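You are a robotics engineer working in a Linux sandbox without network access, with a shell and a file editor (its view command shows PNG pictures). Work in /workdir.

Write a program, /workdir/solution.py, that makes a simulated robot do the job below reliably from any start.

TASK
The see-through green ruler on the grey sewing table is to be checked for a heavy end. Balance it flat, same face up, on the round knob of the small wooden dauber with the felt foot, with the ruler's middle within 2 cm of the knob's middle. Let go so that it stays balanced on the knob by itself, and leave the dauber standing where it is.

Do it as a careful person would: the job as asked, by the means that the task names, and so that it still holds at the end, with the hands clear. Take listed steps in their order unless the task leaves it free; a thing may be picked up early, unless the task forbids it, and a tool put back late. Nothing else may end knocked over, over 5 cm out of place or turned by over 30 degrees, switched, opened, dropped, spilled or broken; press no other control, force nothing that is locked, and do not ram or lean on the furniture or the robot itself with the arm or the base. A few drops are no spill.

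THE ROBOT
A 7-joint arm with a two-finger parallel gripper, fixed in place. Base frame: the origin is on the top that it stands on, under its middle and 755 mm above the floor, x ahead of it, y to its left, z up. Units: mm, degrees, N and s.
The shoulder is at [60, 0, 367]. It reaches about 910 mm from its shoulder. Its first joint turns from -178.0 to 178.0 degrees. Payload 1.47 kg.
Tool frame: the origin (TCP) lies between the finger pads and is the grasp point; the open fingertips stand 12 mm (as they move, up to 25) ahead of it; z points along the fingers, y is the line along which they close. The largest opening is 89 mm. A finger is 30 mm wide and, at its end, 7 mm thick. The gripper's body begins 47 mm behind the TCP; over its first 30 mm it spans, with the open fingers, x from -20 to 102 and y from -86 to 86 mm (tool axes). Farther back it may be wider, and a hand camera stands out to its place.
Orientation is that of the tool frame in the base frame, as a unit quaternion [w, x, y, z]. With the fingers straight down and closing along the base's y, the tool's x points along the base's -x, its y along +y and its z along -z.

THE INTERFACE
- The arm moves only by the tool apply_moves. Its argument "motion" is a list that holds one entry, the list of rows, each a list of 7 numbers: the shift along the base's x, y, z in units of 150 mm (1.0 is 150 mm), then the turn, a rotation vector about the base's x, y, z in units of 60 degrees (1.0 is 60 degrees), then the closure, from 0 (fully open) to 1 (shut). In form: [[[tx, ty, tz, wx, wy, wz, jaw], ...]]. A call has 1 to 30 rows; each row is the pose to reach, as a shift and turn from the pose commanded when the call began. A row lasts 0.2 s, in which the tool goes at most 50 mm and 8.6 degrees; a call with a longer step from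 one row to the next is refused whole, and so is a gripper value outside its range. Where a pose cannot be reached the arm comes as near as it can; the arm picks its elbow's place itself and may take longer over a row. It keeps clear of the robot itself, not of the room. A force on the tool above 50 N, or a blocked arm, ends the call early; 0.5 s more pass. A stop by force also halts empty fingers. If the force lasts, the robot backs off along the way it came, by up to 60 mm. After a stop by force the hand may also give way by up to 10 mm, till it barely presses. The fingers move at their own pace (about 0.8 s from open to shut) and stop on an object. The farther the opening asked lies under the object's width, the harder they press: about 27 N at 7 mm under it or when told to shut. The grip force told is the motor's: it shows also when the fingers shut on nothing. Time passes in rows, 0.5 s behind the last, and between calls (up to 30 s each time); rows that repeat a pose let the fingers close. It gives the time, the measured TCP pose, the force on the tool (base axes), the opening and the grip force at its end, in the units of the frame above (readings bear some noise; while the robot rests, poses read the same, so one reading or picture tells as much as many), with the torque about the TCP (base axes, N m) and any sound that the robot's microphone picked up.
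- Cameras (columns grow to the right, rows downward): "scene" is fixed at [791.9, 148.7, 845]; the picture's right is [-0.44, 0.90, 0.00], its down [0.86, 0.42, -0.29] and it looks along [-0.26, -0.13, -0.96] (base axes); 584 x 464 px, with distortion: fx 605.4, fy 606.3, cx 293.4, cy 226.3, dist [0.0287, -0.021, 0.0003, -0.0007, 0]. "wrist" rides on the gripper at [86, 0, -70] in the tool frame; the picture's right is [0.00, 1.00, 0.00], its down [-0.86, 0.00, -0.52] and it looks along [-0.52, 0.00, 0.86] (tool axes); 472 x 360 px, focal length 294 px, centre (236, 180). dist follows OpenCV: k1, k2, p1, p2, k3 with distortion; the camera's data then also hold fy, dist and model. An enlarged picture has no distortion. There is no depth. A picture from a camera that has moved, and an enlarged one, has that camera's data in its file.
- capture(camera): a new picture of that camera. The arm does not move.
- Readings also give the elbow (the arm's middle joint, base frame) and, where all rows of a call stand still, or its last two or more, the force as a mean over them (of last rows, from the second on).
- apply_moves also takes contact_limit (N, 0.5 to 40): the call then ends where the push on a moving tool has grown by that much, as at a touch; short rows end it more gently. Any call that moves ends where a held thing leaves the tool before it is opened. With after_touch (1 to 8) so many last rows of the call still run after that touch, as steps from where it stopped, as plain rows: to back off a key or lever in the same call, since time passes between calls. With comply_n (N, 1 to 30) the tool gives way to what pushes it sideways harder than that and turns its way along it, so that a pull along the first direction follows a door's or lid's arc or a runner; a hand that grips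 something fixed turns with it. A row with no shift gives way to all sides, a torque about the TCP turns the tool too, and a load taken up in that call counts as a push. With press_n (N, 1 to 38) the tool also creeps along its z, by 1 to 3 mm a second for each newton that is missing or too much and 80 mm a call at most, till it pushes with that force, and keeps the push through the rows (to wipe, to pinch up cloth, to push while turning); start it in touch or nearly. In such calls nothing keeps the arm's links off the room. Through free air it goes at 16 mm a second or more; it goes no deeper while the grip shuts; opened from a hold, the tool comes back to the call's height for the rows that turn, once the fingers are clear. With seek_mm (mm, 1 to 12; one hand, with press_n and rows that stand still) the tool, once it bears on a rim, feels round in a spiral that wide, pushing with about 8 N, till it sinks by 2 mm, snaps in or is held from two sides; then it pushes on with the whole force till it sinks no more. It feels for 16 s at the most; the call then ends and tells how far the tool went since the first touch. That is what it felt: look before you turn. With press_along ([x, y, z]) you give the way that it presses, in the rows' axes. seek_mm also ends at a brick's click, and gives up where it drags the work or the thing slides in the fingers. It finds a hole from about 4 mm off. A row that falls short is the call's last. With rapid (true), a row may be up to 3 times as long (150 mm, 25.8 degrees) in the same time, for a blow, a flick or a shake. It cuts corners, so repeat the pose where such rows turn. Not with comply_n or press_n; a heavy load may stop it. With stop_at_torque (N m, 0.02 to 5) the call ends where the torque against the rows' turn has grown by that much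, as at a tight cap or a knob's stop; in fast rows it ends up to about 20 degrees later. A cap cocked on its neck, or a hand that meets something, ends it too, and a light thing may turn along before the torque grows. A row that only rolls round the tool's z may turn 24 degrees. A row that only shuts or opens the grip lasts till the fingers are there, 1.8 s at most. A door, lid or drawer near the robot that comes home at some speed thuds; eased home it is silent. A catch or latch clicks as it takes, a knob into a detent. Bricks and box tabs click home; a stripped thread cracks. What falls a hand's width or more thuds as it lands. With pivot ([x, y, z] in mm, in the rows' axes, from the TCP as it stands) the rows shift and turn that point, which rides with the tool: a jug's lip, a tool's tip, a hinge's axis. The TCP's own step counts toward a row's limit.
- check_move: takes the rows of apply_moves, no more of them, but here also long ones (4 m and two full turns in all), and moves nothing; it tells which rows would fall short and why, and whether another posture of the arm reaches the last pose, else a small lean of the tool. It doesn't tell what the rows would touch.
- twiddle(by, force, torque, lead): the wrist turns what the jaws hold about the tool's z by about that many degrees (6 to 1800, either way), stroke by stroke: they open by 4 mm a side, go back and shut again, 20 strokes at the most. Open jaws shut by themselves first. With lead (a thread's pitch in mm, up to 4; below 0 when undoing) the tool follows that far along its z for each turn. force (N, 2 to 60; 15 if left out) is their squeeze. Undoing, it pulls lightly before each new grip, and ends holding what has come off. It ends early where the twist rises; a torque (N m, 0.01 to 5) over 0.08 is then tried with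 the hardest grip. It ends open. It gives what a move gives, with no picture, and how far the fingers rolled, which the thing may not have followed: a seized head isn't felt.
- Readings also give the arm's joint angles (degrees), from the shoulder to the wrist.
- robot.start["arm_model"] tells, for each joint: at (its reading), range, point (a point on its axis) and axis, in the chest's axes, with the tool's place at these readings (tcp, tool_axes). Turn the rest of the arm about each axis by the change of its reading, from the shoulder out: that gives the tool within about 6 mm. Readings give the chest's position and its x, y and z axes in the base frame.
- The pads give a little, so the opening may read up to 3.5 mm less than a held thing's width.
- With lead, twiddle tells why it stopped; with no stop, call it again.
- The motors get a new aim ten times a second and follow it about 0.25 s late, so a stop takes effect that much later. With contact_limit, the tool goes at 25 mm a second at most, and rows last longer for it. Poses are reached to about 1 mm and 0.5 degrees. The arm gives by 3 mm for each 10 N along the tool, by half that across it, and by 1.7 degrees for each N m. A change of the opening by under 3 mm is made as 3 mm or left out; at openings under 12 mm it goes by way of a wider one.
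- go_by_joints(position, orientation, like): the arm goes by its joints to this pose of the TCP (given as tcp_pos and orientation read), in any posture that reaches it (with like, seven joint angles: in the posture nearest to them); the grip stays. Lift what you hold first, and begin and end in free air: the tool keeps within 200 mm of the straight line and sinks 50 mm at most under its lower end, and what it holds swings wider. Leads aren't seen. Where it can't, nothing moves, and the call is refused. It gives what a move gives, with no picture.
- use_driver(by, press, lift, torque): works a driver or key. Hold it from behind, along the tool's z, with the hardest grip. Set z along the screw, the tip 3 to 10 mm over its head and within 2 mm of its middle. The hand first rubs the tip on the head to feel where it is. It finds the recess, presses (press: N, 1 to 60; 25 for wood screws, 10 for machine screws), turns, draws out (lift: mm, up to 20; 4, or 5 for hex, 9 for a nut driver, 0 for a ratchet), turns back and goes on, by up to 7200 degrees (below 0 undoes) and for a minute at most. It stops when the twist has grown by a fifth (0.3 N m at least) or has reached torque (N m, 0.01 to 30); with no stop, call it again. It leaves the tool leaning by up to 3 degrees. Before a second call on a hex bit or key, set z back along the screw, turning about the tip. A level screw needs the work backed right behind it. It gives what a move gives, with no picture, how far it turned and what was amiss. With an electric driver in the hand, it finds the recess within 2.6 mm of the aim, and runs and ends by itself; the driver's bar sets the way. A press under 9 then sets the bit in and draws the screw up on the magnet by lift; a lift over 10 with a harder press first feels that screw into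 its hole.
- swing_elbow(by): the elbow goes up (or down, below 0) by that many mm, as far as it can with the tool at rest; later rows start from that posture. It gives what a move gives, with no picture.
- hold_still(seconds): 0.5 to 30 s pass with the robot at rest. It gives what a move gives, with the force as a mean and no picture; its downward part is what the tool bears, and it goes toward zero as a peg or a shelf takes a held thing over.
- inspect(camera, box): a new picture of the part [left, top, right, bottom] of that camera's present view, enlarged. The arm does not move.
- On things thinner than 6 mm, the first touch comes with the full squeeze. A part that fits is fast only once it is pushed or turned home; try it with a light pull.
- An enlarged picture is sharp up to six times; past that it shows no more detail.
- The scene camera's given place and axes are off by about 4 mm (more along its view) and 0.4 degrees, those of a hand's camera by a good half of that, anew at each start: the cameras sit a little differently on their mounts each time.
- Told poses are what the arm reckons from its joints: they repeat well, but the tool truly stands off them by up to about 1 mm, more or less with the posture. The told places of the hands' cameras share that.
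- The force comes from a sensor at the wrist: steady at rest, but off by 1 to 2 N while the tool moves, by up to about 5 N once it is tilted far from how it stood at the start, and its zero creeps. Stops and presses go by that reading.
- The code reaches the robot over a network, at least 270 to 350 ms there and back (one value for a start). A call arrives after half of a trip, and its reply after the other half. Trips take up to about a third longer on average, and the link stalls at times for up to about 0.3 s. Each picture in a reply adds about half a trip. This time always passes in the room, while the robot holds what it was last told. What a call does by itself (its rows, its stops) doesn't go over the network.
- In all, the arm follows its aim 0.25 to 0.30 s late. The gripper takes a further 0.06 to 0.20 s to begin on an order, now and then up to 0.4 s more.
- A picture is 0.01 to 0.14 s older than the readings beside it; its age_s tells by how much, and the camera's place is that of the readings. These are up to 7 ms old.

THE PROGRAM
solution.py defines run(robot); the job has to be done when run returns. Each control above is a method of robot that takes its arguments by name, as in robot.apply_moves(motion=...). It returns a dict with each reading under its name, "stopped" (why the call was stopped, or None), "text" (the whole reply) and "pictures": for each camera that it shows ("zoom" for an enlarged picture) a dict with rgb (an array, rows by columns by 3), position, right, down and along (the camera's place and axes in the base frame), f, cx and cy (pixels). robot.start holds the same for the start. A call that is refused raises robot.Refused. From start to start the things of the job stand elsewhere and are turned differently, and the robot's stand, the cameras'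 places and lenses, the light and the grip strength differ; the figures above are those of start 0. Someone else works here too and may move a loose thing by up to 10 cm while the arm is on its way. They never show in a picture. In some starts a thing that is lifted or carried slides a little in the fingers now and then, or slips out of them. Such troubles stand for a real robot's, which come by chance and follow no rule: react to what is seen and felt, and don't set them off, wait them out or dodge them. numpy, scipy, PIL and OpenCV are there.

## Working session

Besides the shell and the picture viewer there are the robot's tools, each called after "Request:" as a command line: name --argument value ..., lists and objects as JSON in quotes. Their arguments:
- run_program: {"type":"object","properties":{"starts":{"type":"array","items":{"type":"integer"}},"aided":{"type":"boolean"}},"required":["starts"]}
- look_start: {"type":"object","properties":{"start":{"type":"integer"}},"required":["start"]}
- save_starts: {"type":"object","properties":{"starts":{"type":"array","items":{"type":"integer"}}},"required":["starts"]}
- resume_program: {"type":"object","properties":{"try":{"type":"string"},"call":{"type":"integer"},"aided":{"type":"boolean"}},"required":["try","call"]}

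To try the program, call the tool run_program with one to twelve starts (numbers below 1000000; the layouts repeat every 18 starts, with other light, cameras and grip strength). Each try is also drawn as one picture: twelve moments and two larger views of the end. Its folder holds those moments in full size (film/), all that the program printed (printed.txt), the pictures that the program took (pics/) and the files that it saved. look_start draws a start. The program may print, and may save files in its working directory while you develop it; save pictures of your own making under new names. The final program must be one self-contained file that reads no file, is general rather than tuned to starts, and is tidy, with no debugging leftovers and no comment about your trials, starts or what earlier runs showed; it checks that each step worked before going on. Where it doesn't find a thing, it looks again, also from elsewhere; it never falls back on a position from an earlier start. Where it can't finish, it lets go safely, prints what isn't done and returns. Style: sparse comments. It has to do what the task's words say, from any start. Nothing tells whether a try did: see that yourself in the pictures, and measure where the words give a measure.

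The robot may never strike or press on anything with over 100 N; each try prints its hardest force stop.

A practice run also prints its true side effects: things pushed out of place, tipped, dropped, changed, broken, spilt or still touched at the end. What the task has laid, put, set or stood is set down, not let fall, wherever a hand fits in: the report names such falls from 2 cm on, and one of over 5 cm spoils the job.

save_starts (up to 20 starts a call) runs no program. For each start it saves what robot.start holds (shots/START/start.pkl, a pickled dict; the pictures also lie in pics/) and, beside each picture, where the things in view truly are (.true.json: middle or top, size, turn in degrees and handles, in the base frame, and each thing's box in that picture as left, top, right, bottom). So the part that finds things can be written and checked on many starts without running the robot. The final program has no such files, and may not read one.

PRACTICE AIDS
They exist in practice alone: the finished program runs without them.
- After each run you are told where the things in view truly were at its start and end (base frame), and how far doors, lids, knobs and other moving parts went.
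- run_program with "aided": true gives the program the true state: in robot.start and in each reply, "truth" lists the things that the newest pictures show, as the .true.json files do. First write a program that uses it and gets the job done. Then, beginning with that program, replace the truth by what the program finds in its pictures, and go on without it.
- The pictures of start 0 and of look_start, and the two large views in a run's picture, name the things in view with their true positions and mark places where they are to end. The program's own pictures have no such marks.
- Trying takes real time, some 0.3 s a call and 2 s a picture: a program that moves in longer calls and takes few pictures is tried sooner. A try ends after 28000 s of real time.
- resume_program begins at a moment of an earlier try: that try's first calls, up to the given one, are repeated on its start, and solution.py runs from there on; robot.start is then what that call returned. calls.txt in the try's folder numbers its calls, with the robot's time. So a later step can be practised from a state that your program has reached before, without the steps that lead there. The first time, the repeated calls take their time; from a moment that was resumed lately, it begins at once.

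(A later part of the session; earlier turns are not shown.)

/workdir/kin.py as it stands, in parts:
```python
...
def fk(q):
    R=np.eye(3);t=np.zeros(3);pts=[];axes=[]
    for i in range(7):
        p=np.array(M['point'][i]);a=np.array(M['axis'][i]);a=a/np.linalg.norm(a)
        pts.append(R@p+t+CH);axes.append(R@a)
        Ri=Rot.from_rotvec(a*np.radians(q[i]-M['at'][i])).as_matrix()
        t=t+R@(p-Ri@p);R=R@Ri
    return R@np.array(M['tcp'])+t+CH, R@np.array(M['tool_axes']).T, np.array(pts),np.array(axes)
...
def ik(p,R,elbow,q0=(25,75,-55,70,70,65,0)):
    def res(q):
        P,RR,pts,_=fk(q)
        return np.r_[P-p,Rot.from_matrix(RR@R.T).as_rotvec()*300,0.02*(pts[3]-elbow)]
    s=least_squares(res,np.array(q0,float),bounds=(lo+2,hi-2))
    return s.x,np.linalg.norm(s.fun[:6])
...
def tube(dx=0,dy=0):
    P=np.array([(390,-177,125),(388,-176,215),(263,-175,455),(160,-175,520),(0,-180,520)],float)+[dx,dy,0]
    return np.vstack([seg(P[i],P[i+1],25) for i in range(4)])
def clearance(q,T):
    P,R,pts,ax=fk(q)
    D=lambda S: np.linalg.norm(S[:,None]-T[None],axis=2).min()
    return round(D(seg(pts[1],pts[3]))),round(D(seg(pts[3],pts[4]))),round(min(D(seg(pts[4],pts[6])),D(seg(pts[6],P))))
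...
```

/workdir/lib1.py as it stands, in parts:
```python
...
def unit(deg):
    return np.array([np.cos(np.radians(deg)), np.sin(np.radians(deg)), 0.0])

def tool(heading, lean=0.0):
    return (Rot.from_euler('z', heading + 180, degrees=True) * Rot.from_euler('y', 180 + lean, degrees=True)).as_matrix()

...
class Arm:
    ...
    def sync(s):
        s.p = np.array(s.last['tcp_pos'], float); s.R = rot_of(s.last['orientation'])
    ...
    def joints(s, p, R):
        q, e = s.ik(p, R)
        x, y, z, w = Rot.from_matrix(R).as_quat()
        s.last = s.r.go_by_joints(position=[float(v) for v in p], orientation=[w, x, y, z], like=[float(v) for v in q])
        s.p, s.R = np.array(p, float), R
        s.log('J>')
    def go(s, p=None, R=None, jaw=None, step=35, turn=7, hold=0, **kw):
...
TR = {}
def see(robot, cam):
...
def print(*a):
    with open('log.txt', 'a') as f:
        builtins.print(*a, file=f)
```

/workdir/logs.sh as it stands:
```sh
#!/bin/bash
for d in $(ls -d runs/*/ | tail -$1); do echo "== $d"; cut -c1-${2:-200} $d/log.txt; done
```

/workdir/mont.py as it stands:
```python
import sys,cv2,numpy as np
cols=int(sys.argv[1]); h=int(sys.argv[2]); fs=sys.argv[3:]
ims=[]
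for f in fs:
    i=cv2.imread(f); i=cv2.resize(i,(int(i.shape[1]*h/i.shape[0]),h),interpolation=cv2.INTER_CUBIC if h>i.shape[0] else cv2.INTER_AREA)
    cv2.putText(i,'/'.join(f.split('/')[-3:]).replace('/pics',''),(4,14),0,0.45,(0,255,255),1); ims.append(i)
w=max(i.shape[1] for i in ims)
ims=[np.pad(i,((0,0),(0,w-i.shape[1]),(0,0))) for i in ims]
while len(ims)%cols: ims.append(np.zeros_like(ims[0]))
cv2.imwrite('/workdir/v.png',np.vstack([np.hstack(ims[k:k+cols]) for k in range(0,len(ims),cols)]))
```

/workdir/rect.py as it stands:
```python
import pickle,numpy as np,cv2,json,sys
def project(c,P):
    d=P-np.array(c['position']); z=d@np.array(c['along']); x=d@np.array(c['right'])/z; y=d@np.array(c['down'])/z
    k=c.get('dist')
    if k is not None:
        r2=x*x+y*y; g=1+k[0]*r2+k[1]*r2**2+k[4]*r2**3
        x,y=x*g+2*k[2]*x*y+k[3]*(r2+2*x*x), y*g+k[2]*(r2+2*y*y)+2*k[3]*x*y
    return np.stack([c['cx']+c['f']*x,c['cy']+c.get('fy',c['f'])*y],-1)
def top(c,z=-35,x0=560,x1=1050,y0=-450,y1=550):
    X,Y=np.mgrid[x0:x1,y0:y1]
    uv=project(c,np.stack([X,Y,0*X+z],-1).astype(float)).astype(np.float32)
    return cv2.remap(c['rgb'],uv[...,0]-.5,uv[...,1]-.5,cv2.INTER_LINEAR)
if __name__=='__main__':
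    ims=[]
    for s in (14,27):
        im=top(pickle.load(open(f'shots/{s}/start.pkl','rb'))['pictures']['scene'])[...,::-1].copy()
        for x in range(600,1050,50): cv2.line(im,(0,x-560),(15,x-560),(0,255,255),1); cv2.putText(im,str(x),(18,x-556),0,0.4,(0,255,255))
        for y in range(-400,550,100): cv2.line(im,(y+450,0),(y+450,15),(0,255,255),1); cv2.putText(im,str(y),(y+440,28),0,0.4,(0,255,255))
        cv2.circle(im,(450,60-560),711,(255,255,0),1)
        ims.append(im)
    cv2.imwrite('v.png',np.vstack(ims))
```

```bash
cd /workdir; ./logs.sh 4 150
```

```text
== runs/010_start20/
0 lean 0 ['[0.0, -0.0, 21.0] tilt 0', 'DROP stopped in row 7: ']
1 lean 22 ['[-14.0, -0.0, 22.0] tilt 0', '[-14.0, -0.0, 21.0] tilt 0', '[-14.0, -0.0, 22.0] tilt 0']
2 lean 0 ['[0.0, 1.0, 21.0] tilt 0', '[1.0, 1.0, 22.0] tilt 0', '[1.0, 0.0, 21.0] tilt 0']
3 lean 22 ['[-15.0, 0.0, 22.0] tilt 0', 'DROP stopped in row 4: ']
4 lean 0 ['[-1.0, -0.0, 22.0] tilt 0', '[-1.0, -0.0, 22.0] tilt 0', 'DROP stopped in row 5: ']
5 lean 22 ['[-13.0, -0.0, 23.0] tilt 1', '[-14.0, -1.0, 23.0] tilt 1', 'DROP stopped in row 3: ']
6 lean 0 ['[-1.0, 0.0, 21.0] tilt 0', '[0.0, -0.0, 21.0] tilt 0', '[-1.0, 1.0, 22.0] tilt 0']
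7 lean 22 ['[-13.0, -0.0, 23.0] tilt 1', '[-14.0, 0.0, 23.0] tilt 1', '[-13.0, -0.0, 23.0] tilt 1']
8 lean 0 ['[-1.0, -2.0, 87.0] tilt 2']
9 lean 22 ['[-13.0, -1.0, 23.0] tilt 1', '[-15.0, 2.0, 26.0] tilt 8', 'DROP stopped in row 1: ']
== runs/010_start4/
0 lean 0 ['[-0.0, -1.0, 21.0] tilt 0', '[0.0, -0.0, 22.0] tilt 0', '[1.0, -0.0, 21.0] tilt 0']
1 lean 22 ['[-14.0, 0.0, 22.0] tilt 0', '[-14.0, -0.0, 22.0] tilt 0', '[-13.0, -1.0, 22.0] tilt 0']
2 lean 0 ['[-1.0, -0.0, 21.0] tilt 0', '[-1.0, 0.0, 22.0] tilt 0', '[-1.0, -0.0, 21.0] tilt 0']
3 lean 22 ['[-15.0, 0.0, 22.0] tilt 0', '[-14.0, 0.0, 22.0] tilt 0', '[-14.0, -0.0, 22.0] tilt 0']
4 lean 0 ['[-3.0, 1.0, 91.0] tilt 0']
5 lean 22 ['DROP stopped in row 5: ']
6 lean 0 ['[1.0, 0.0, 22.0] tilt 0', '[0.0, -0.0, 22.0] tilt 0', '[1.0, -0.0, 22.0] tilt 0']
7 lean 22 ['[-14.0, -0.0, 22.0] tilt 0', '[-14.0, 0.0, 21.0] tilt 0', '[-14.0, -1.0, 21.0] tilt 0']
8 lean 0 ['[-0.0, 0.0, 21.0] tilt 0', '[-1.0, -0.0, 21.0] tilt 0', '[-0.0, -0.0, 21.0] tilt 0']
9 lean 22 ['[-14.0, 0.0, 22.0] tilt 0', '[-14.0, -0.0, 22.0] tilt 0', '[-14.0, -0.0, 22.0] tilt 0']
== runs/010_start6/
0 lean 0 ['[-0.0, -1.0, 21.0] tilt 0', '[0.0, -1.0, 21.0] tilt 1', '[0.0, -1.0, 20.0] tilt 0']
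1 lean 22 ['[-13.0, -0.0, 21.0] tilt 0', '[-13.0, -1.0, 21.0] tilt 0', '[-14.0, -1.0, 21.0] tilt 0']
2 lean 0 ['[-0.0, -1.0, 21.0] tilt 0', 'DROP stopped in row 10:']
3 lean 22 ['[-14.0, -0.0, 21.0] tilt 0', 'DROP stopped in row 3: ']
4 lean 0 ['[-0.0, -1.0, 21.0] tilt 0', 'DROP stopped in row 7: ']
5 lean 22 ['[-14.0, -1.0, 22.0] tilt 1', 'DROP stopped in row 7: ']
6 lean 0 ['[1.0, -1.0, 21.0] tilt 0', '[1.0, -1.0, 21.0] tilt 0', '[1.0, -1.0, 20.0] tilt 0']
7 lean 22 ['[-14.0, -1.0, 21.0] tilt 0', 'DROP stopped in row 10:']
8 lean 0 ['[0.0, -1.0, 20.0] tilt 0', '[0.0, -1.0, 21.0] tilt 0', '[1.0, -1.0, 20.0] tilt 0']
9 lean 22 ['[-15.0, -1.0, 22.0] tilt 1', '[-15.0, -0.0, 22.0] tilt 1', '[-14.0, -1.0, 21.0] tilt 0']
== runs/010_start9/
0 lean 0 ['DROP stopped in row 5: ']
1 lean 22 ['[-14.0, -1.0, 21.0] tilt 0', '[-14.0, -1.0, 21.0] tilt 0', '[-14.0, -1.0, 21.0] tilt 0']
2 lean 0 ['[1.0, -1.0, 21.0] tilt 0', '[1.0, -0.0, 22.0] tilt 0', '[2.0, -0.0, 21.0] tilt 0']
3 lean 22 ['[-14.0, 1.0, 21.0] tilt 0', 'DROP stopped in row 6: ']
4 lean 0 ['DROP stopped in row 5: ']
5 lean 22 ['DROP stopped in row 5: ']
6 lean 0 ['[-0.0, -0.0, 21.0] tilt 0', '[1.0, -0.0, 22.0] tilt 0', '[-0.0, -1.0, 21.0] tilt 0']
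7 lean 22 ['DROP stopped in row 5: ']
8 lean 0 ['[0.0, -0.0, 21.0] tilt 0', '[0.0, 0.0, 21.0] tilt 0', '[0.0, 0.0, 21.0] tilt 0']
9 lean 22 ['DROP stopped in row 5: ']
```

```bash
cd /workdir; python3 - <<'E'
import cv2
i=cv2.imread('runs/002_start0/pics/007_wrist.png')[75:210,150:327]
cv2.imwrite('crop.png',cv2.resize(i,None,fx=4,fy=4,interpolation=cv2.INTER_CUBIC))
E
python3 mont.py 3 420 $(ls runs/009_start6/pics/*wrist.png | tail -1) $(ls runs/008_start1/pics/*wrist.png | tail -4) ./crop.png
```

```text
(no output)
```

View /workdir/v.png

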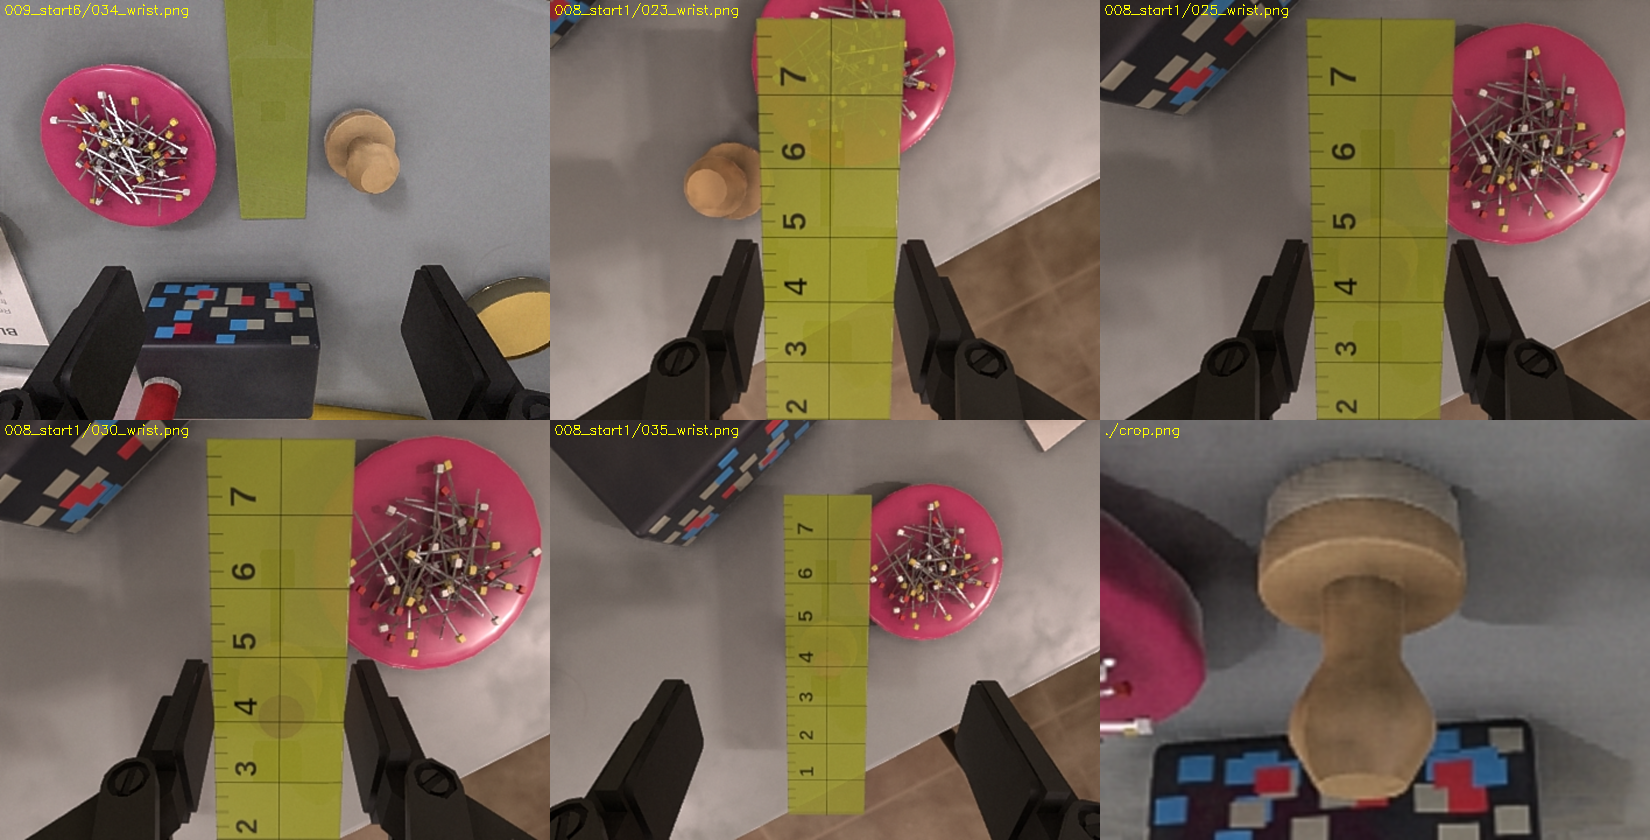

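```bash
cd /workdir; cat > common.py <<'E'
def thing(a, n):
    for t in a.last['truth']: TR[t['name']] = t
    return TR[n]
def ruler(a): return thing(a, 'quilting ruler')
def dauber(a): return thing(a, 'felt dauber')
C = np.array([-15, 0, 23.])
def at(a, p, h, **kw):
    R = tool(h, 22)
    return a.go(np.array(p, float) - R @ C, R, **kw)
def leave(robot):
    for t in robot.start['truth']: TR[t['name']] = t
    a = Arm(robot)
    a.log = lambda tag: None
    a.go([a.p[0] + 15, a.p[1], 380])
    a.go([max(a.p[0], 560), a.p[1], 380])
    a.go([560, 100, 380])
    a.joints([640, 0, 150], tool(80, 22))
    return a
def pick(a):
    for j in range(3):
        t = ruler(a); rc = np.array(t['centre']); h = (t['yaw'] + 30) % 180 - 30
        g = rc.copy(); g[2] = -35
        at(a, g + [0, 0, 70], h, jaw=0.25); at(a, g + [0, 0, 3], h, hold=1)
        if np.linalg.norm(ruler(a)['centre'] - rc) < 3: break
        a.go(a.p + [0, 0, 30])
    a.go(a.p - [0, 0, 12], step=1.5, contact_limit=2)
    a.go(a.p + [0, 0, 2.5], hold=1)
    a.go(jaw=0.56, hold=3)
    return g, h
def held(a): return a.last['gripper_width'] > 45 and not a.last['stopped']
def stage(a, H=60):
    for k in range(6):
        g, h = pick(a)
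        d = np.array(dauber(a)['centre']); d[2] = -35; lane = d[0] - 78
        way = [(g + [0, 0, 15], h)]
        if g[1] < 30: way += [([lane, 30, -20], 90)]
        if g[1] < 220: way += [([lane, 240, -20], 90)]
        s = d - 45 * unit(H) + 64 * unit(H + 90)
        way += [(s + [0, 0, 15], H), (s + [0, 0, 68], H)]
        for p, hh in way:
            at(a, p, hh, step=20, turn=5)
            if not held(a): break
        else: return d
        print('slip', ruler(a)['centre'], ruler(a)['yaw'], dauber(a)['centre'])
        a.go(a.p + [0, 0, 30], jaw=0.25)
E
(cat lib1.py common.py; cat <<'E'
def run(robot):
    a = leave(robot)
    D = {680: 0, 716: 180, 652: 90, 643: 0, 692: 180, 666: 270}[int(TR['quilting ruler']['centre'][0])]
    d = stage(a)
    for off in (0, 3, 5, 6, 7, 8, 9, 10):
        tg = d + off * unit(60 + D)
        at(a, tg + [0, 0, 66], 60, step=20, hold=1)
        e = tg - ruler(a)['centre']; e[2] = 0
        a.go(a.p + e, hold=1)
        a.go(a.p - [0, 0, 10], step=0.5, contact_limit=1)
        z = a.p[2]
        a.go(jaw=0.3, hold=3); a.last = robot.hold_still(seconds=3)
        t = ruler(a); rel = np.array(t['centre']) - dauber(a)['centre']
        print(D, off, 'along', round(rel @ unit(60), 1), 'across', round(rel @ unit(150), 1), t['centre'], t['tilt'], dauber(a)['centre'], dauber(a)['tilt'])
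        if t['tilt'] > 3 or t['centre'][2] < 20: break
        a.go(jaw=0.56, hold=3); a.go(a.p + [0, 0, 4])
E
) > solution.py
```

```text
(no output)
```

Request:
run_program --starts '[0,1,2,5]' --aided true

```text
start 0: the program ran to its end; ended at 151 s after 73 calls; force stops 0; side effects: green ruler is still touched; picture: runs/011_start0/film.png
truly, at the start (base frame, mm): quilting ruler middle [680.0, -95.0, -33.0], turned -98.0 degrees; felt dauber middle [730.0, 250.0, -4.0], turned -90.0 degrees; power adapter middle [820.0, -90.0, -20.0], turned -80.0 degrees
truly, at the end (base frame, mm): quilting ruler middle [735.0, 259.0, 33.0], turned -120.0 degrees; magnetic pin dish middle [750.0, 160.0, -22.0], turned -90.0 degrees; clip tin middle [910.0, 250.0, 0.0], turned -78.0 degrees; rolled floral fabric middle [900.0, -50.0, -10.0], turned -42.0 degrees; power adapter middle [820.0, -90.0, -20.0], turned -80.0 degrees; pattern booklet middle [900.0, -80.0, -33.0], turned -82.0 degrees

start 1: the program ran to its end; ended at 175 s after 86 calls; force stops 0; side effects: green ruler is still touched; picture: runs/011_start1/film.png
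truly, at the start (base frame, mm): quilting ruler middle [716.0, -84.0, -33.0], turned -98.0 degrees; felt dauber middle [730.0, 250.0, -4.0], turned -90.0 degrees
truly, at the end (base frame, mm): quilting ruler middle [724.0, 241.0, 33.0], turned -120.0 degrees; magnetic pin dish middle [750.0, 160.0, -22.0], turned -90.0 degrees; clip tin middle [910.0, 250.0, 0.0], turned -78.0 degrees; thread spool middle [920.0, 200.0, 58.0], turned 25.0 degrees; open tin of leather balm middle [850.0, 500.0, -26.0], turned -90.0 degrees; rolled floral fabric middle [900.0, -50.0, -10.0], turned -42.0 degrees; power adapter middle [820.0, -90.0, -20.0], turned -80.0 degrees; pattern booklet middle [900.0, -80.0, -33.0], turned -82.0 degrees

start 2: the program ran to its end; ended at 143 s after 70 calls; force stops 0; side effects: green ruler is still touched; picture: runs/011_start2/film.png
truly, at the start (base frame, mm): quilting ruler middle [652.0, -31.0, -33.0], turned -98.0 degrees; felt dauber middle [730.0, 250.0, -4.0], turned -90.0 degrees; magnetic pin dish middle [750.0, 160.0, -22.0], turned -90.0 degrees
truly, at the end (base frame, mm): quilting ruler middle [722.0, 255.0, 33.0], turned -120.0 degrees; felt dauber middle [730.0, 250.0, -4.0], turned -90.0 degrees; magnetic pin dish middle [750.0, 160.0, -22.0], turned -90.0 degrees; clip tin middle [910.0, 250.0, 0.0], turned -78.0 degrees; thread spool middle [920.0, 200.0, 58.0], turned 25.0 degrees; open tin of leather balm middle [850.0, 500.0, -26.0], turned -90.0 degrees; quilt clip middle [1035.0, 180.0, -25.0], turned -77.0 degrees; rolled floral fabric middle [900.0, -50.0, -10.0], turned -42.0 degrees; clip box middle [1080.0, 200.0, -5.0], turned -85.0 degrees; power adapter middle [820.0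, -90.0, -20.0], turned -80.0 degrees; pattern booklet middle [900.0, -80.0, -33.0], turned -82.0 degrees; thread stand middle [1075.0, 70.0, 120.0], turned -90.0 degrees

start 5: the program crashed; ended at 89 s after 49 calls; force stops 0; side effects: none; picture: runs/011_start5/film.png
truly, at the start (base frame, mm): quilting ruler middle [692.0, -90.0, -33.0], turned -98.0 degrees; felt dauber middle [780.0, 250.0, -4.0], turned -90.0 degrees
truly, at the end (base frame, mm): quilting ruler middle [767.0, -112.0, -33.0], turned -100.0 degrees; felt dauber middle [780.0, 250.0, -4.0], turned -90.0 degrees; power adapter middle [870.0, -90.0, -20.0], turned -80.0 degrees; rolled floral fabric middle [950.0, -50.0, -10.0], turned -42.0 degrees; pattern booklet middle [950.0, -80.0, -33.0], turned -82.0 degrees; magnetic pin dish middle [800.0, 160.0, -22.0], turned -90.0 degrees; adapter lead middle [1012.0, -242.0, -32.0]; thread spool middle [970.0, 200.0, 58.0], turned 25.0 degrees; clip tin middle [960.0, 250.0, 0.0], turned -78.0 degrees
truly, parts that move: quilting frame back left clamp tab turns from 0 (shut) to 70 (open) degrees: -0 at the start, -0 to -0 on the way, -0 at the end; quilting frame back left machine clamp slides from 0 (shut) to 50 (open) mm: 0 at the start, 0 to 0 on the way, 0 at the end
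Traceback (most recent call last):
  File "solution.py", line 124, in run
    tg = d + off * unit(60 + D)
         ~~^~~~~~~~~~~~~~~~~~~~
TypeError: unsupported operand type(s) for +: 'NoneType' and 'float'
```

```bash
cd /workdir; ./logs.sh 4 150
```

```text
== runs/011_start0/
0 0 along 0.0 across 0.0 [730.0, 250.0, 29.0] 0 [730.0, 250.0, -4.0] 0
0 3 along 3.6 across -0.2 [732.0, 253.0, 29.0] 0 [730.0, 250.0, -4.0] 0
0 5 along 4.5 across 0.3 [732.0, 254.0, 29.0] 0 [730.0, 250.0, -4.0] 0
0 6 along 5.8 across -0.1 [733.0, 255.0, 29.0] 0 [730.0, 250.0, -4.0] 0
0 7 along 7.2 across -0.5 [734.0, 256.0, 29.0] 0 [730.0, 250.0, -4.0] 0
0 8 along 7.7 across -1.3 [735.0, 256.0, 29.0] 0 [730.0, 250.0, -4.0] 0
0 9 along 9.4 across -0.3 [735.0, 258.0, 29.0] 0 [730.0, 250.0, -4.0] 0
0 10 along 10.3 across 0.2 [735.0, 259.0, 29.0] 0 [730.0, 250.0, -4.0] 0
== runs/011_start1/
slip [646.0, 98.0, -33.0] -91.0 [730.0, 250.0, -4.0]
slip [657.0, 200.0, -33.0] -90.0 [730.0, 250.0, -4.0]
180 0 along 0.0 across 0.0 [730.0, 250.0, 29.0] 0 [730.0, 250.0, -4.0] 0
180 3 along -1.7 across -1.0 [730.0, 248.0, 29.0] 0 [730.0, 250.0, -4.0] 0
180 5 along -5.8 across 0.1 [727.0, 245.0, 29.0] 0 [730.0, 250.0, -4.0] 0
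180 6 along -5.8 across 0.1 [727.0, 245.0, 29.0] 0 [730.0, 250.0, -4.0] 0
180 7 along -6.7 across -0.4 [727.0, 244.0, 29.0] 0 [730.0, 250.0, -4.0] 0
180 8 along -7.7 across 1.3 [726.0, 244.0, 29.0] 0 [731.0, 250.0, -4.0] 0
180 9 along -9.4 across 0.3 [726.0, 242.0, 29.0] 0 [731.0, 250.0, -4.0] 0
180 10 along -9.9 across 1.2 [725.0, 242.0, 29.0] 0 [731.0, 250.0, -4.0] 0
== runs/011_start2/
90 0 along 0.5 across -0.9 [731.0, 250.0, 29.0] 0 [730.0, 250.0, -4.0] 0
90 3 along -0.1 across 2.2 [728.0, 251.0, 29.0] 0 [730.0, 250.0, -4.0] 0
90 5 along 0.1 across 5.8 [725.0, 253.0, 29.0] 0 [730.0, 250.0, -4.0] 0
90 6 along 0.1 across 5.8 [725.0, 253.0, 29.0] 0 [730.0, 250.0, -4.0] 0
90 7 along 0.5 across 7.2 [724.0, 254.0, 29.0] 0 [730.0, 250.0, -4.0] 0
90 8 along 1.3 across 7.7 [724.0, 255.0, 29.0] 0 [730.0, 250.0, -4.0] 0
90 9 along 0.3 across 9.4 [722.0, 255.0, 29.0] 0 [730.0, 250.0, -4.0] 0
90 10 along 0.3 across 9.4 [722.0, 255.0, 29.0] 0 [730.0, 250.0, -4.0] 0
== runs/011_start5/
slip [767.0, -112.0, -33.0] -100.0 [780.0, 250.0, -4.0]
slip [767.0, -112.0, -33.0] -100.0 [780.0, 250.0, -4.0]
slip [767.0, -112.0, -33.0] -100.0 [780.0, 250.0, -4.0]
slip [767.0, -112.0, -33.0] -100.0 [780.0, 250.0, -4.0]
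slip [767.0, -112.0, -33.0] -100.0 [780.0, 250.0, -4.0]
slip [767.0, -112.0, -33.0] -100.0 [780.0, 250.0, -4.0]
```

```bash
cd /workdir; (cat lib1.py common.py; cat <<'E'
def drag(a, to, h2=None):
    for j in range(3):
        t = ruler(a); rc = np.array(t['centre']); h = (t['yaw'] + 180) % 180 - 90
        R = tool(h, 25); c = R @ [-15, 0, 21]
        g = rc.copy(); g[2] = -31
        if j == 0: a.joints(g - c + [0, 0, 100], R)
        a.go(g - c + [0, 0, 4], R, jaw=0.3, hold=1)
        if np.linalg.norm(ruler(a)['centre'] - rc) < 3: break
        a.go(a.p + [0, 0, 30])
    a.go(a.p - [0, 0, 12], step=1.5, contact_limit=2)
    print('touch', a.last['tcp_pos'], a.last['elbow'], rc, t['yaw'])
    R2 = tool(0 if h2 is None else h2, 25)
    p = np.array([*to, 0]) - R2 @ [-15, 0, 21]; p[2] = a.p[2]
    a.go(p, R2, step=10, turn=3, hold=1, press_n=4, press_along=[0, 0, -1])
    print(a.last['text'].replace('\n', ' | '))
    a.sync()
    a.go(a.p + [0, 0, 40])
    print('dragged to', to, ruler(a))
def run(robot):
    a = leave(robot)
    x = TR['felt dauber']['centre'][0]
    if x > 750:
        drag(a, (x - 65, -40))
        drag(a, (x - 70, -20), 20)
        drag(a, (x - 65, -40))
        a.joints([640, 0, 150], tool(80, 22))
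    offs = {680: [(0, 28), (0, 18), (0, 35)], 716: [(-15, 22), (-25, 32), (-10, 15)], 652: [(-30, 0), (-60, 0), (-90, 0)], 763: [(-20, 27), (-12, 16), (0, 22)], 692: [(-75, 0), (-45, 0), (-20, 0)]}[int([t for t in robot.start['truth'] if 'ruler' in t['name']][0]['centre'][0])]
    for al, ac in offs:
        d = stage(a)
        at(a, d + al * unit(60) + ac * unit(150) + [0, 0, 66], 60, step=20, hold=1)
        a.go(jaw=0.3, hold=3); a.last = robot.hold_still(seconds=2)
        a.go(a.p + [0, 0, 60]); a.last = see(robot, 'wrist')
        t = ruler(a); print('DROP at', al, ac, '->', t['centre'], t['yaw'], t['tilt'], 'dauber', dauber(a)['centre'], dauber(a)['tilt'], dauber(a)['yaw'])
        if t['tilt'] > 3 or dauber(a)['tilt'] > 3 or np.linalg.norm(np.array(t['centre'][:2]) - dauber(a)['centre'][:2]) < 58: break
E
) > solution.py
```

```text
(no output)
```

Request:
run_program --starts '[7,5,0,1,2]' --aided true

```text
start 7: the program ran to its end; ended at 69 s after 35 calls; force stops 0; side effects: green ruler was dropped, not set down; picture: runs/012_start7/film.png
truly, at the start (base frame, mm): quilting ruler middle [763.0, -178.0, -33.0], turned -98.0 degrees; felt dauber middle [780.0, 250.0, -4.0], turned -90.0 degrees; magnetic pin dish middle [800.0, 160.0, -22.0], turned -90.0 degrees; quilting frame back left clamp tab middle [293.0, -241.0, 175.0], turned to -0.0 degrees (shut 0.0, open 70.0); quilting frame back left machine clamp middle [293.0, -250.0, 154.0], slid to 0.0 (shut 0.0, open 50.0); power adapter middle [870.0, -90.0, -20.0], turned -80.0 degrees
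truly, at the end (base frame, mm): quilting ruler middle [741.0, 256.0, -33.0], turned -119.0 degrees; felt dauber middle [788.0, 244.0, -4.0], turned -92.0 degrees; magnetic pin dish middle [800.0, 160.0, -22.0], turned -90.0 degrees; thread spool middle [970.0, 200.0, 58.0], turned 25.0 degrees; clip tin middle [960.0, 250.0, 0.0], turned -78.0 degrees; open tin of leather balm middle [900.0, 500.0, -26.0], turned -90.0 degrees; quilt clip middle [1085.0, 225.0, -25.0], turned -104.0 degrees; rolled floral fabric middle [950.0, -50.0, -10.0], turned -42.0 degrees; power adapter middle [870.0, -90.0, -20.0], turned -80.0 degrees; clip box middle [1130.0, 200.0, -5.0], turned -85.0 degrees; pattern booklet middle [950.0, -80.0, -33.0], turned -82.0 degrees
truly, parts that move: quilting frame back left clamp tab turns from 0 (shut) to 70 (open) degrees: -0 at the start, -0 to -0 on the way, -0 at the end; quilting frame back left machine clamp slides from 0 (shut) to 50 (open) mm: 0 at the start, 0 to 0 on the way, 0 at the end

start 5: the program crashed; ended at 153 s after 87 calls; force stops 0; side effects: green ruler on the floor; green ruler was dropped, not set down; picture: runs/012_start5/film.png
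truly, at the start (base frame, mm): quilting ruler middle [692.0, -90.0, -33.0], turned -98.0 degrees; felt dauber middle [780.0, 250.0, -4.0], turned -90.0 degrees
truly, at the end (base frame, mm): quilting ruler middle [544.0, 191.0, -753.0], turned 31.0 degrees; felt dauber middle [780.0, 250.0, -4.0], turned -90.0 degrees; magnetic pin dish middle [800.0, 160.0, -22.0], turned -90.0 degrees; clip tin middle [960.0, 250.0, 0.0], turned -78.0 degrees; thread spool middle [970.0, 200.0, 58.0], turned 25.0 degrees; power adapter middle [870.0, -90.0, -20.0], turned -80.0 degrees
truly, parts that move: quilting frame back left clamp tab turns from 0 (shut) to 70 (open) degrees: -0 at the start, -0 to -0 on the way, -0 at the end; quilting frame back left machine clamp slides from 0 (shut) to 50 (open) mm: 0 at the start, 0 to 0 on the way, 0 at the end
Traceback (most recent call last):
  File "solution.py", line 148, in run
    at(a, d + al * unit(60) + ac * unit(150) + [0, 0, 66], 60, step=20, hold=1)
          ~~^~~~~~~~~~~~~~~
TypeError: unsupported operand type(s) for +: 'NoneType' and 'float'

start 0: the program ran to its end; ended at 50 s after 22 calls; force stops 0; side effects: green ruler tipped; green ruler was dropped, not set down; picture: runs/012_start0/film.png
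truly, at the start (base frame, mm): quilting ruler middle [680.0, -95.0, -33.0], turned -98.0 degrees; felt dauber middle [730.0, 250.0, -4.0], turned -90.0 degrees; power adapter middle [820.0, -90.0, -20.0], turned -80.0 degrees
truly, at the end (base frame, mm): quilting ruler middle [677.0, 278.0, -33.0], turned -117.0 degrees; felt dauber middle [730.0, 250.0, -4.0], turned -90.0 degrees; magnetic pin dish middle [750.0, 160.0, -22.0], turned -90.0 degrees; clip tin middle [910.0, 250.0, 0.0], turned -78.0 degrees; rolled floral fabric middle [900.0, -50.0, -10.0], turned -42.0 degrees; power adapter middle [820.0, -90.0, -20.0], turned -80.0 degrees; pattern booklet middle [900.0, -80.0, -33.0], turned -82.0 degrees

start 1: the program ran to its end; ended at 43 s after 22 calls; force stops 0; side effects: green ruler tipped; picture: runs/012_start1/film.png
truly, at the start (base frame, mm): quilting ruler middle [716.0, -84.0, -33.0], turned -98.0 degrees; felt dauber middle [730.0, 250.0, -4.0], turned -90.0 degrees
truly, at the end (base frame, mm): quilting ruler middle [678.0, 265.0, -33.0], turned -119.0 degrees; felt dauber middle [731.0, 249.0, -4.0], turned -90.0 degrees; magnetic pin dish middle [750.0, 160.0, -22.0], turned -90.0 degrees; thread spool middle [920.0, 200.0, 58.0], turned 25.0 degrees; clip tin middle [910.0, 250.0, 0.0], turned -78.0 degrees; open tin of leather balm middle [850.0, 500.0, -26.0], turned -90.0 degrees; rolled floral fabric middle [900.0, -50.0, -10.0], turned -42.0 degrees; power adapter middle [820.0, -90.0, -20.0], turned -80.0 degrees; pattern booklet middle [900.0, -80.0, -33.0], turned -82.0 degrees

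start 2: the program crashed; ended at 106 s after 61 calls; force stops 0; side effects: green ruler on the floor; picture: runs/012_start2/film.png
truly, at the start (base frame, mm): quilting ruler middle [652.0, -31.0, -33.0], turned -98.0 degrees; felt dauber middle [730.0, 250.0, -4.0], turned -90.0 degrees; magnetic pin dish middle [750.0, 160.0, -22.0], turned -90.0 degrees
truly, at the end (base frame, mm): quilting ruler middle [544.0, 218.0, -753.0], turned 29.0 degrees; felt dauber middle [730.0, 250.0, -4.0], turned -90.0 degrees; magnetic pin dish middle [750.0, 160.0, -22.0], turned -90.0 degrees; clip tin middle [910.0, 250.0, 0.0], turned -78.0 degrees; thread spool middle [920.0, 200.0, 58.0], turned 25.0 degrees; open tin of leather balm middle [850.0, 500.0, -26.0], turned -90.0 degrees; power adapter middle [820.0, -90.0, -20.0], turned -80.0 degrees; rolled floral fabric middle [900.0, -50.0, -10.0], turned -42.0 degrees
Traceback (most recent call last):
  File "solution.py", line 148, in run
    at(a, d + al * unit(60) + ac * unit(150) + [0, 0, 66], 60, step=20, hold=1)
          ~~^~~~~~~~~~~~~~~
TypeError: unsupported operand type(s) for +: 'NoneType' and 'float'
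```

```bash
cd /workdir; ./logs.sh 5 210
```

```text
== runs/012_start0/
   SEE wrist [([677.0, 278.0, -33.0], -117.0, 180, [-35.0, -31.0]), [730.0, 250.0]]
DROP at 0 28 -> [677.0, 278.0, -33.0] -117.0 180 dauber [730.0, 250.0, -4.0] 0 -90.0
== runs/012_start1/
   SEE wrist [([678.0, 265.0, -33.0], -119.0, 180, [-35.0, -31.0]), [731.0, 249.0]]
DROP at -15 22 -> [678.0, 265.0, -33.0] -119.0 180 dauber [731.0, 249.0, -4.0] 0 -90.0
== runs/012_start2/
   SEE wrist [([544.0, 218.0, -753.0], 29.0, 0, [-755.0, -751.0]), [730.0, 250.0]]
DROP at -30 0 -> [544.0, 218.0, -753.0] 29.0 0 dauber [730.0, 250.0, -4.0] 0 -90.0
slip [544.0, 218.0, -753.0] 29.0 [730.0, 250.0, -4.0]
slip [544.0, 218.0, -753.0] 29.0 [730.0, 250.0, -4.0]
slip [544.0, 218.0, -753.0] 29.0 [730.0, 250.0, -4.0]
slip [544.0, 218.0, -753.0] 29.0 [730.0, 250.0, -4.0]
slip [544.0, 218.0, -753.0] 29.0 [730.0, 250.0, -4.0]
slip [544.0, 218.0, -753.0] 29.0 [730.0, 250.0, -4.0]
== runs/012_start5/
touch [741.1, -54.8, -6.3] [326.1, 131.0, 388.2] [736. -54. -33.] -99.0
t: 20.9 | tcp_pos: [720.5, -40.4, -6.5] | orientation: [0.0, 0.976, -0.002, 0.217] | wrist_force: [1.6, -0.8, 3.2] | ft_torque: [-0.01, 0.06, 0.0] | gripper_width: 62.1 | finger_force: 0.2 | joint angles: [34.6
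dragged to (715.0, -40) {'name': 'quilting ruler', 'centre': [716.0, -40.0, -33.0], 'size': [200.0, 50.0, 4.0], 'yaw': -91.0, 'tilt': 0, 'foot_top_z': [-35.0, -31.0]}
touch [721.1, -39.9, -6.3] [321.0, 136.0, 409.0] [716. -40. -33.] -91.0
t: 30.0 | tcp_pos: [715.6, -20.2, -6.4] | orientation: [-0.038, 0.961, 0.168, 0.215] | wrist_force: [1.4, -0.8, 4.2] | ft_torque: [-0.08, 0.02, -0.05] | gripper_width: 62.1 | finger_force: 0.4 | joint angles: [
dragged to (710.0, -20) {'name': 'quilting ruler', 'centre': [708.0, -24.0, -33.0], 'size': [200.0, 50.0, 4.0], 'yaw': -80.0, 'tilt': 0, 'foot_top_z': [-35.0, -31.0]}
touch [712.3, -23.3, -6.1] [318.1, 140.9, 415.0] [708. -24. -33.] -80.0
t: 38.7 | tcp_pos: [721.4, -39.7, -6.7] | orientation: [0.0, 0.976, 0.001, 0.216] | wrist_force: [0.4, 1.6, 4.2] | ft_torque: [-0.01, 0.08, -0.01] | gripper_width: 62.4 | finger_force: 1.1 | joint angles: [35.5
dragged to (715.0, -40) {'name': 'quilting ruler', 'centre': [716.0, -40.0, -33.0], 'size': [200.0, 50.0, 4.0], 'yaw': -88.0, 'tilt': 0, 'foot_top_z': [-35.0, -31.0]}
slip [700.0, 212.0, -33.0] -91.0 [780.0, 250.0, -4.0]
   SEE wrist [([544.0, 191.0, -753.0], 31.0, 0, [-755.0, -751.0]), [780.0, 250.0]]
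DROP at -75 0 -> [544.0, 191.0, -753.0] 31.0 0 dauber [780.0, 250.0, -4.0] 0 -90.0
slip [544.0, 191.0, -753.0] 31.0 [780.0, 250.0, -4.0]
slip [544.0, 191.0, -753.0] 31.0 [780.0, 250.0, -4.0]
slip [544.0, 191.0, -753.0] 31.0 [780.0, 250.0, -4.0]
slip [544.0, 191.0, -753.0] 31.0 [780.0, 250.0, -4.0]
slip [544.0, 191.0, -753.0] 31.0 [780.0, 250.0, -4.0]
slip [544.0, 191.0, -753.0] 31.0 [780.0, 250.0, -4.0]
== runs/012_start7/
touch [767.7, -179.1, -6.4] [354.9, 43.1, 363.9] [ 763. -178.  -33.] -98.0
t: 19.5 | tcp_pos: [720.6, -40.5, -6.7] | orientation: [0.002, 0.976, -0.002, 0.218] | wrist_force: [1.3, -0.8, 4.7] | ft_torque: [-0.01, 0.05, -0.02] | gripper_width: 62.6 | finger_force: 0.1 | joint angles: [
dragged to (715.0, -40) {'name': 'quilting ruler', 'centre': [716.0, -41.0, -33.0], 'size': [200.0, 50.0, 4.0], 'yaw': -90.0, 'tilt': 0, 'foot_top_z': [-35.0, -31.0]}
touch [720.5, -41.2, -6.3] [321.9, 135.1, 409.1] [716. -41. -33.] -90.0
t: 28.7 | tcp_pos: [715.4, -18.5, -6.6] | orientation: [-0.036, 0.961, 0.169, 0.216] | wrist_force: [0.3, 0.1, 3.4] | ft_torque: [-0.01, 0.09, 0.0] | gripper_width: 61.9 | finger_force: 0.0 | joint angles: [32.
dragged to (710.0, -20) {'name': 'quilting ruler', 'centre': [708.0, -23.0, -33.0], 'size': [200.0, 50.0, 4.0], 'yaw': -82.0, 'tilt': 0, 'foot_top_z': [-35.0, -31.0]}
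touch [712.5, -23.0, -6.4] [317.1, 142.2, 415.1] [708. -23. -33.] -82.0
t: 37.0 | tcp_pos: [720.5, -39.6, -6.5] | orientation: [-0.001, 0.976, -0.001, 0.218] | wrist_force: [-0.2, 1.0, 3.6] | ft_torque: [-0.05, 0.09, 0.0] | gripper_width: 61.9 | finger_force: 1.0 | joint angles: [3
dragged to (715.0, -40) {'name': 'quilting ruler', 'centre': [714.0, -39.0, -33.0], 'size': [200.0, 50.0, 4.0], 'yaw': -88.0, 'tilt': 0, 'foot_top_z': [-35.0, -31.0]}
   SEE wrist [([741.0, 256.0, -33.0], -119.0, 0, [-35.0, -31.0]), [788.0, 244.0]]
DROP at -20 27 -> [741.0, 256.0, -33.0] -119.0 0 dauber [788.0, 244.0, -4.0] 0 -92.0
```

```bash
cd /workdir; cat > k2.py <<'E'
from kin import *
def unit(d): return np.array([np.cos(np.radians(d)),np.sin(np.radians(d)),0])
C=np.array([-15,0,23.])
def t(tag,p,h,lean,dx=0):
    R=tool(h,lean); q,e=ik(np.array(p,float)-R@C,R,np.array([300,200,500]),(25,75,-55,70,60,55,-h))
    pts=fk(q)[2]
    print(tag,np.round(p),h,lean,q.round(),round(e,1),'elbow',pts[3].round(),'ext',round(np.linalg.norm(pts[4]-pts[1])),clearance(q,tube(dx)))
for x,y,dx in [(680,-95,0),(716,-84,0),(733,-36,50),(654,-60,0),(704,-60,50),(654,-120,0),(704,-120,50),(704,0,50),(704,160,50),(704,230,50)]:
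    t('pick',(x,y,-35),82,25,dx)
for x,y,dx in [(763,-178,50),(675,-282,0),(685,-247,0),(700,-340,0),(650,-340,0),(830,-240,50),(780,-280,50)]:
    for off,h in ((0,-8),(50,-8)):
        t('drag',np.array([x,y,-31])+off*unit(82),h,25,dx)
    t('drag along',np.array([x,y,-31])+70*unit(82),-50,30,dx)
for x in (730,780):
    for h in (90,75,60,45): t('place',(x,250,27),h,25,x-730)
E
python3 k2.py
```

```text
pick [680 -95 -35] 82 25 [  16.   81.  -55.   72.   88.   78. -136.] 0.1 elbow [354.  41. 382.] ext 591 (207, 184, 237)
pick [716 -84 -35] 82 25 [  11.   85.  -54.   59.   86.   77. -129.] 0.2 elbow [357.  16. 363.] ext 618 (189, 179, 266)
pick [733 -36 -35] 82 25 [  14.   85.  -51.   56.   85.   75. -124.] 0.2 elbow [356.  30. 360.] ext 623 (204, 177, 241)
pick [654 -60 -35] 82 25 [  24.   77.  -54.   83.   89.   75. -139.] 0.1 elbow [345.  80. 403.] ext 562 (231, 200, 224)
pick [704 -60 -35] 82 25 [  17.   82.  -53.   66.   87.   76. -131.] 0.1 elbow [354.  44. 377.] ext 603 (217, 172, 214)
pick [ 654 -120  -35] 82 25 [  17.   80.  -56.   78.   89.   79. -141.] 0.1 elbow [354.  42. 389.] ext 577 (208, 171, 214)
pick [ 704 -120  -35] 82 25 [   9.   85.  -55.   59.   87.   79. -132.] 0.2 elbow [358.   2. 361.] ext 617 (177, 132, 204)
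pick [704   0 -35] 82 25 [  23.   79.  -50.   71.   86.   72. -128.] 0.1 elbow [347.  77. 389.] ext 593 (236, 209, 237)
pick [704 160 -35] 82 25 [  33.   74.  -39.   72.   80.   59. -116.] 0.1 elbow [325. 131. 406.] ext 591 (236, 300, 335)
pick [704 230 -35] 82 25 [  34.   74.  -32.   67.   74.   53. -108.] 0.1 elbow [319. 142. 404.] ext 601 (236, 317, 385)
drag [ 763. -178.  -31.] -8 25 [ 17.  84. -50.  68.  89.  37. -49.] 0.1 elbow [354.  47. 363.] ext 600 (220, 163, 203)
drag [ 770. -128.  -31.] -8 25 [ 21.  82. -47.  69.  85.  34. -45.] 0.1 elbow [350.  68. 370.] ext 597 (236, 194, 226)
drag along [ 773. -109.  -31.] -50 30 [ 23.  81. -41.  70.  34.  23.  40.] 0.1 elbow [346.  84. 373.] ext 595 (236, 222, 251)
drag [ 675. -282.  -31.] -8 25 [ 15.  82. -56.  83. 105.  46. -71.] 0.1 elbow [356.  34. 377.] ext 562 (202, 132, 177)
drag [ 682. -232.  -31.] -8 25 [ 21.  80. -54.  87. 104.  42. -69.] 0.1 elbow [350.  64. 388.] ext 552 (222, 156, 183)
drag along [ 685. -213.  -31.] -50 30 [ 25.  78. -45.  88.  74.  17.  -2.] 0.1 elbow [342.  93. 390.] ext 547 (235, 193, 209)
drag [ 685. -247.  -31.] -8 25 [ 19.  81. -54.  84. 104.  43. -69.] 0.1 elbow [352.  53. 383.] ext 558 (215, 150, 184)
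drag [ 692. -197.  -31.] -8 25 [ 24.  79. -52.  87. 102.  39. -66.] 0.1 elbow [346.  80. 393.] ext 550 (232, 176, 198)
drag along [ 695. -178.  -31.] -50 30 [ 27.  77. -43.  89.  65.  15.   7.] 0.1 elbow [338. 103. 396.] ext 545 (235, 211, 225)
drag [ 700. -340.  -31.] -8 25 [  3.  88. -58.  67. 100.  48. -66.] 0.2 elbow [356. -26. 351.] ext 602 (152, 106, 209)
drag [ 707. -290.  -31.] -8 25 [ 10.  85. -56.  73. 100.  45. -65.] 0.1 elbow [358.  10. 362.] ext 589 (184, 133, 202)
drag along [ 710. -271.  -31.] -50 30 [ 17.  83. -48.  77.  71.  21.  -1.] 0.1 elbow [354.  48. 366.] ext 579 (212, 165, 208)
drag [ 650. -340.  -31.] -8 25 [  9.  84. -58.  81. 106.  50. -76.] 0.1 elbow [358.   2. 370.] ext 567 (177, 103, 173)
drag [ 657. -290.  -31.] -8 25 [ 16.  82. -57.  87. 107.  47. -75.] 0.1 elbow [355.  37. 381.] ext 552 (204, 123, 164)
drag along [ 660. -271.  -31.] -50 30 [ 22.  80. -49.  89.  87.  20. -17.] 0.1 elbow [348.  75. 381.] ext 546 (229, 160, 180)
drag [ 830. -240.  -31.] -8 25 [-19.  96.   5.  23.   1.  36. -13.] 12.8 elbow [332. -89. 286.] ext 649 (106, 55, 215)
drag [ 837. -190.  -31.] -8 25 [-15.  95.   2.  24.   2.  36.  -9.] 6.5 elbow [338. -71. 287.] ext 649 (119, 82, 227)
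drag along [ 840. -171.  -31.] -50 30 [ -3.  96. -24.  24.   1.  40.  53.] 10.1 elbow [344. -39. 286.] ext 649 (146, 126, 256)
drag [ 780. -280.  -31.] -8 25 [ -2.  93. -53.  44.  83.  43. -44.] 0.3 elbow [350. -51. 322.] ext 638 (128, 81, 203)
drag [ 787. -230.  -31.] -8 25 [  5.  90. -51.  51.  83.  41. -43.] 0.2 elbow [356. -14. 334.] ext 629 (163, 119, 207)
drag along [ 790. -211.  -31.] -50 30 [ 10.  88. -44.  55.  40.  27.  30.] 0.2 elbow [356.  17. 340.] ext 623 (193, 155, 221)
place [730 250  27] 90 25 [  32.   75.  -37.   54.   69.   65. -105.] 0.1 elbow [327. 128. 401.] ext 625 (235, 305, 442)
place [730 250  27] 75 25 [ 36.  71. -36.  65.  72.  55. -96.] 0.1 elbow [313. 147. 423.] ext 606 (235, 323, 436)
place [730 250  27] 60 25 [ 39.  68. -33.  72.  72.  45. -84.] 0.0 elbow [302. 158. 438.] ext 591 (235, 334, 437)
place [730 250  27] 45 25 [ 40.  65. -30.  76.  69.  34. -69.] 0.0 elbow [294. 165. 448.] ext 581 (235, 341, 441)
place [780 250  27] 90 25 [  8.  89.  24.  23.   1.  63. -82.] 14.0 elbow [348.  63. 324.] ext 649 (236, 241, 405)
place [780 250  27] 75 25 [ 21.  83. -22.  34.  51.  58. -81.] 0.4 elbow [345.  86. 352.] ext 646 (236, 262, 418)
place [780 250  27] 60 25 [ 30.  78. -32.  49.  64.  50. -74.] 0.1 elbow [331. 123. 384.] ext 632 (236, 299, 424)
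place [780 250  27] 45 25 [ 33.  75. -30.  57.  61.  40. -60.] 0.1 elbow [321. 139. 400.] ext 621 (236, 315, 429)
```

```bash
cd /workdir; cat > prof.py <<'E'
import json,cv2,numpy as np
from rect import project
ims=[]
P=[(10,22),(19,22),(20,8),(34,8),(50,15),(56,13.5),(62,9.5)]
for f,box in (('runs/002_start0/pics/007_wrist',(170,75,300,210)),('runs/002_start0/pics/005_zoom',(130,105,340,335))):
    c=json.load(open(f+'.json')); im=cv2.imread(f+'.png'); S=720/(box[3]-box[1])
    im=cv2.resize(im[box[1]:box[3],box[0]:box[2]],None,fx=S,fy=S,interpolation=cv2.INTER_CUBIC)
    a=np.linspace(0,2*np.pi,60)
    for z,r in [(0,21)]+P:
        uv=project(c,np.c_[730+r*np.cos(a),250+r*np.sin(a),0*a-35+z])
        cv2.polylines(im,[((uv-box[:2])*S).astype(np.int32)],True,(255,0,0),1)
    ims.append(im[:720])
cv2.imwrite('v.png',np.hstack(ims))
E
python3 prof.py
```

```text
(no output)
```

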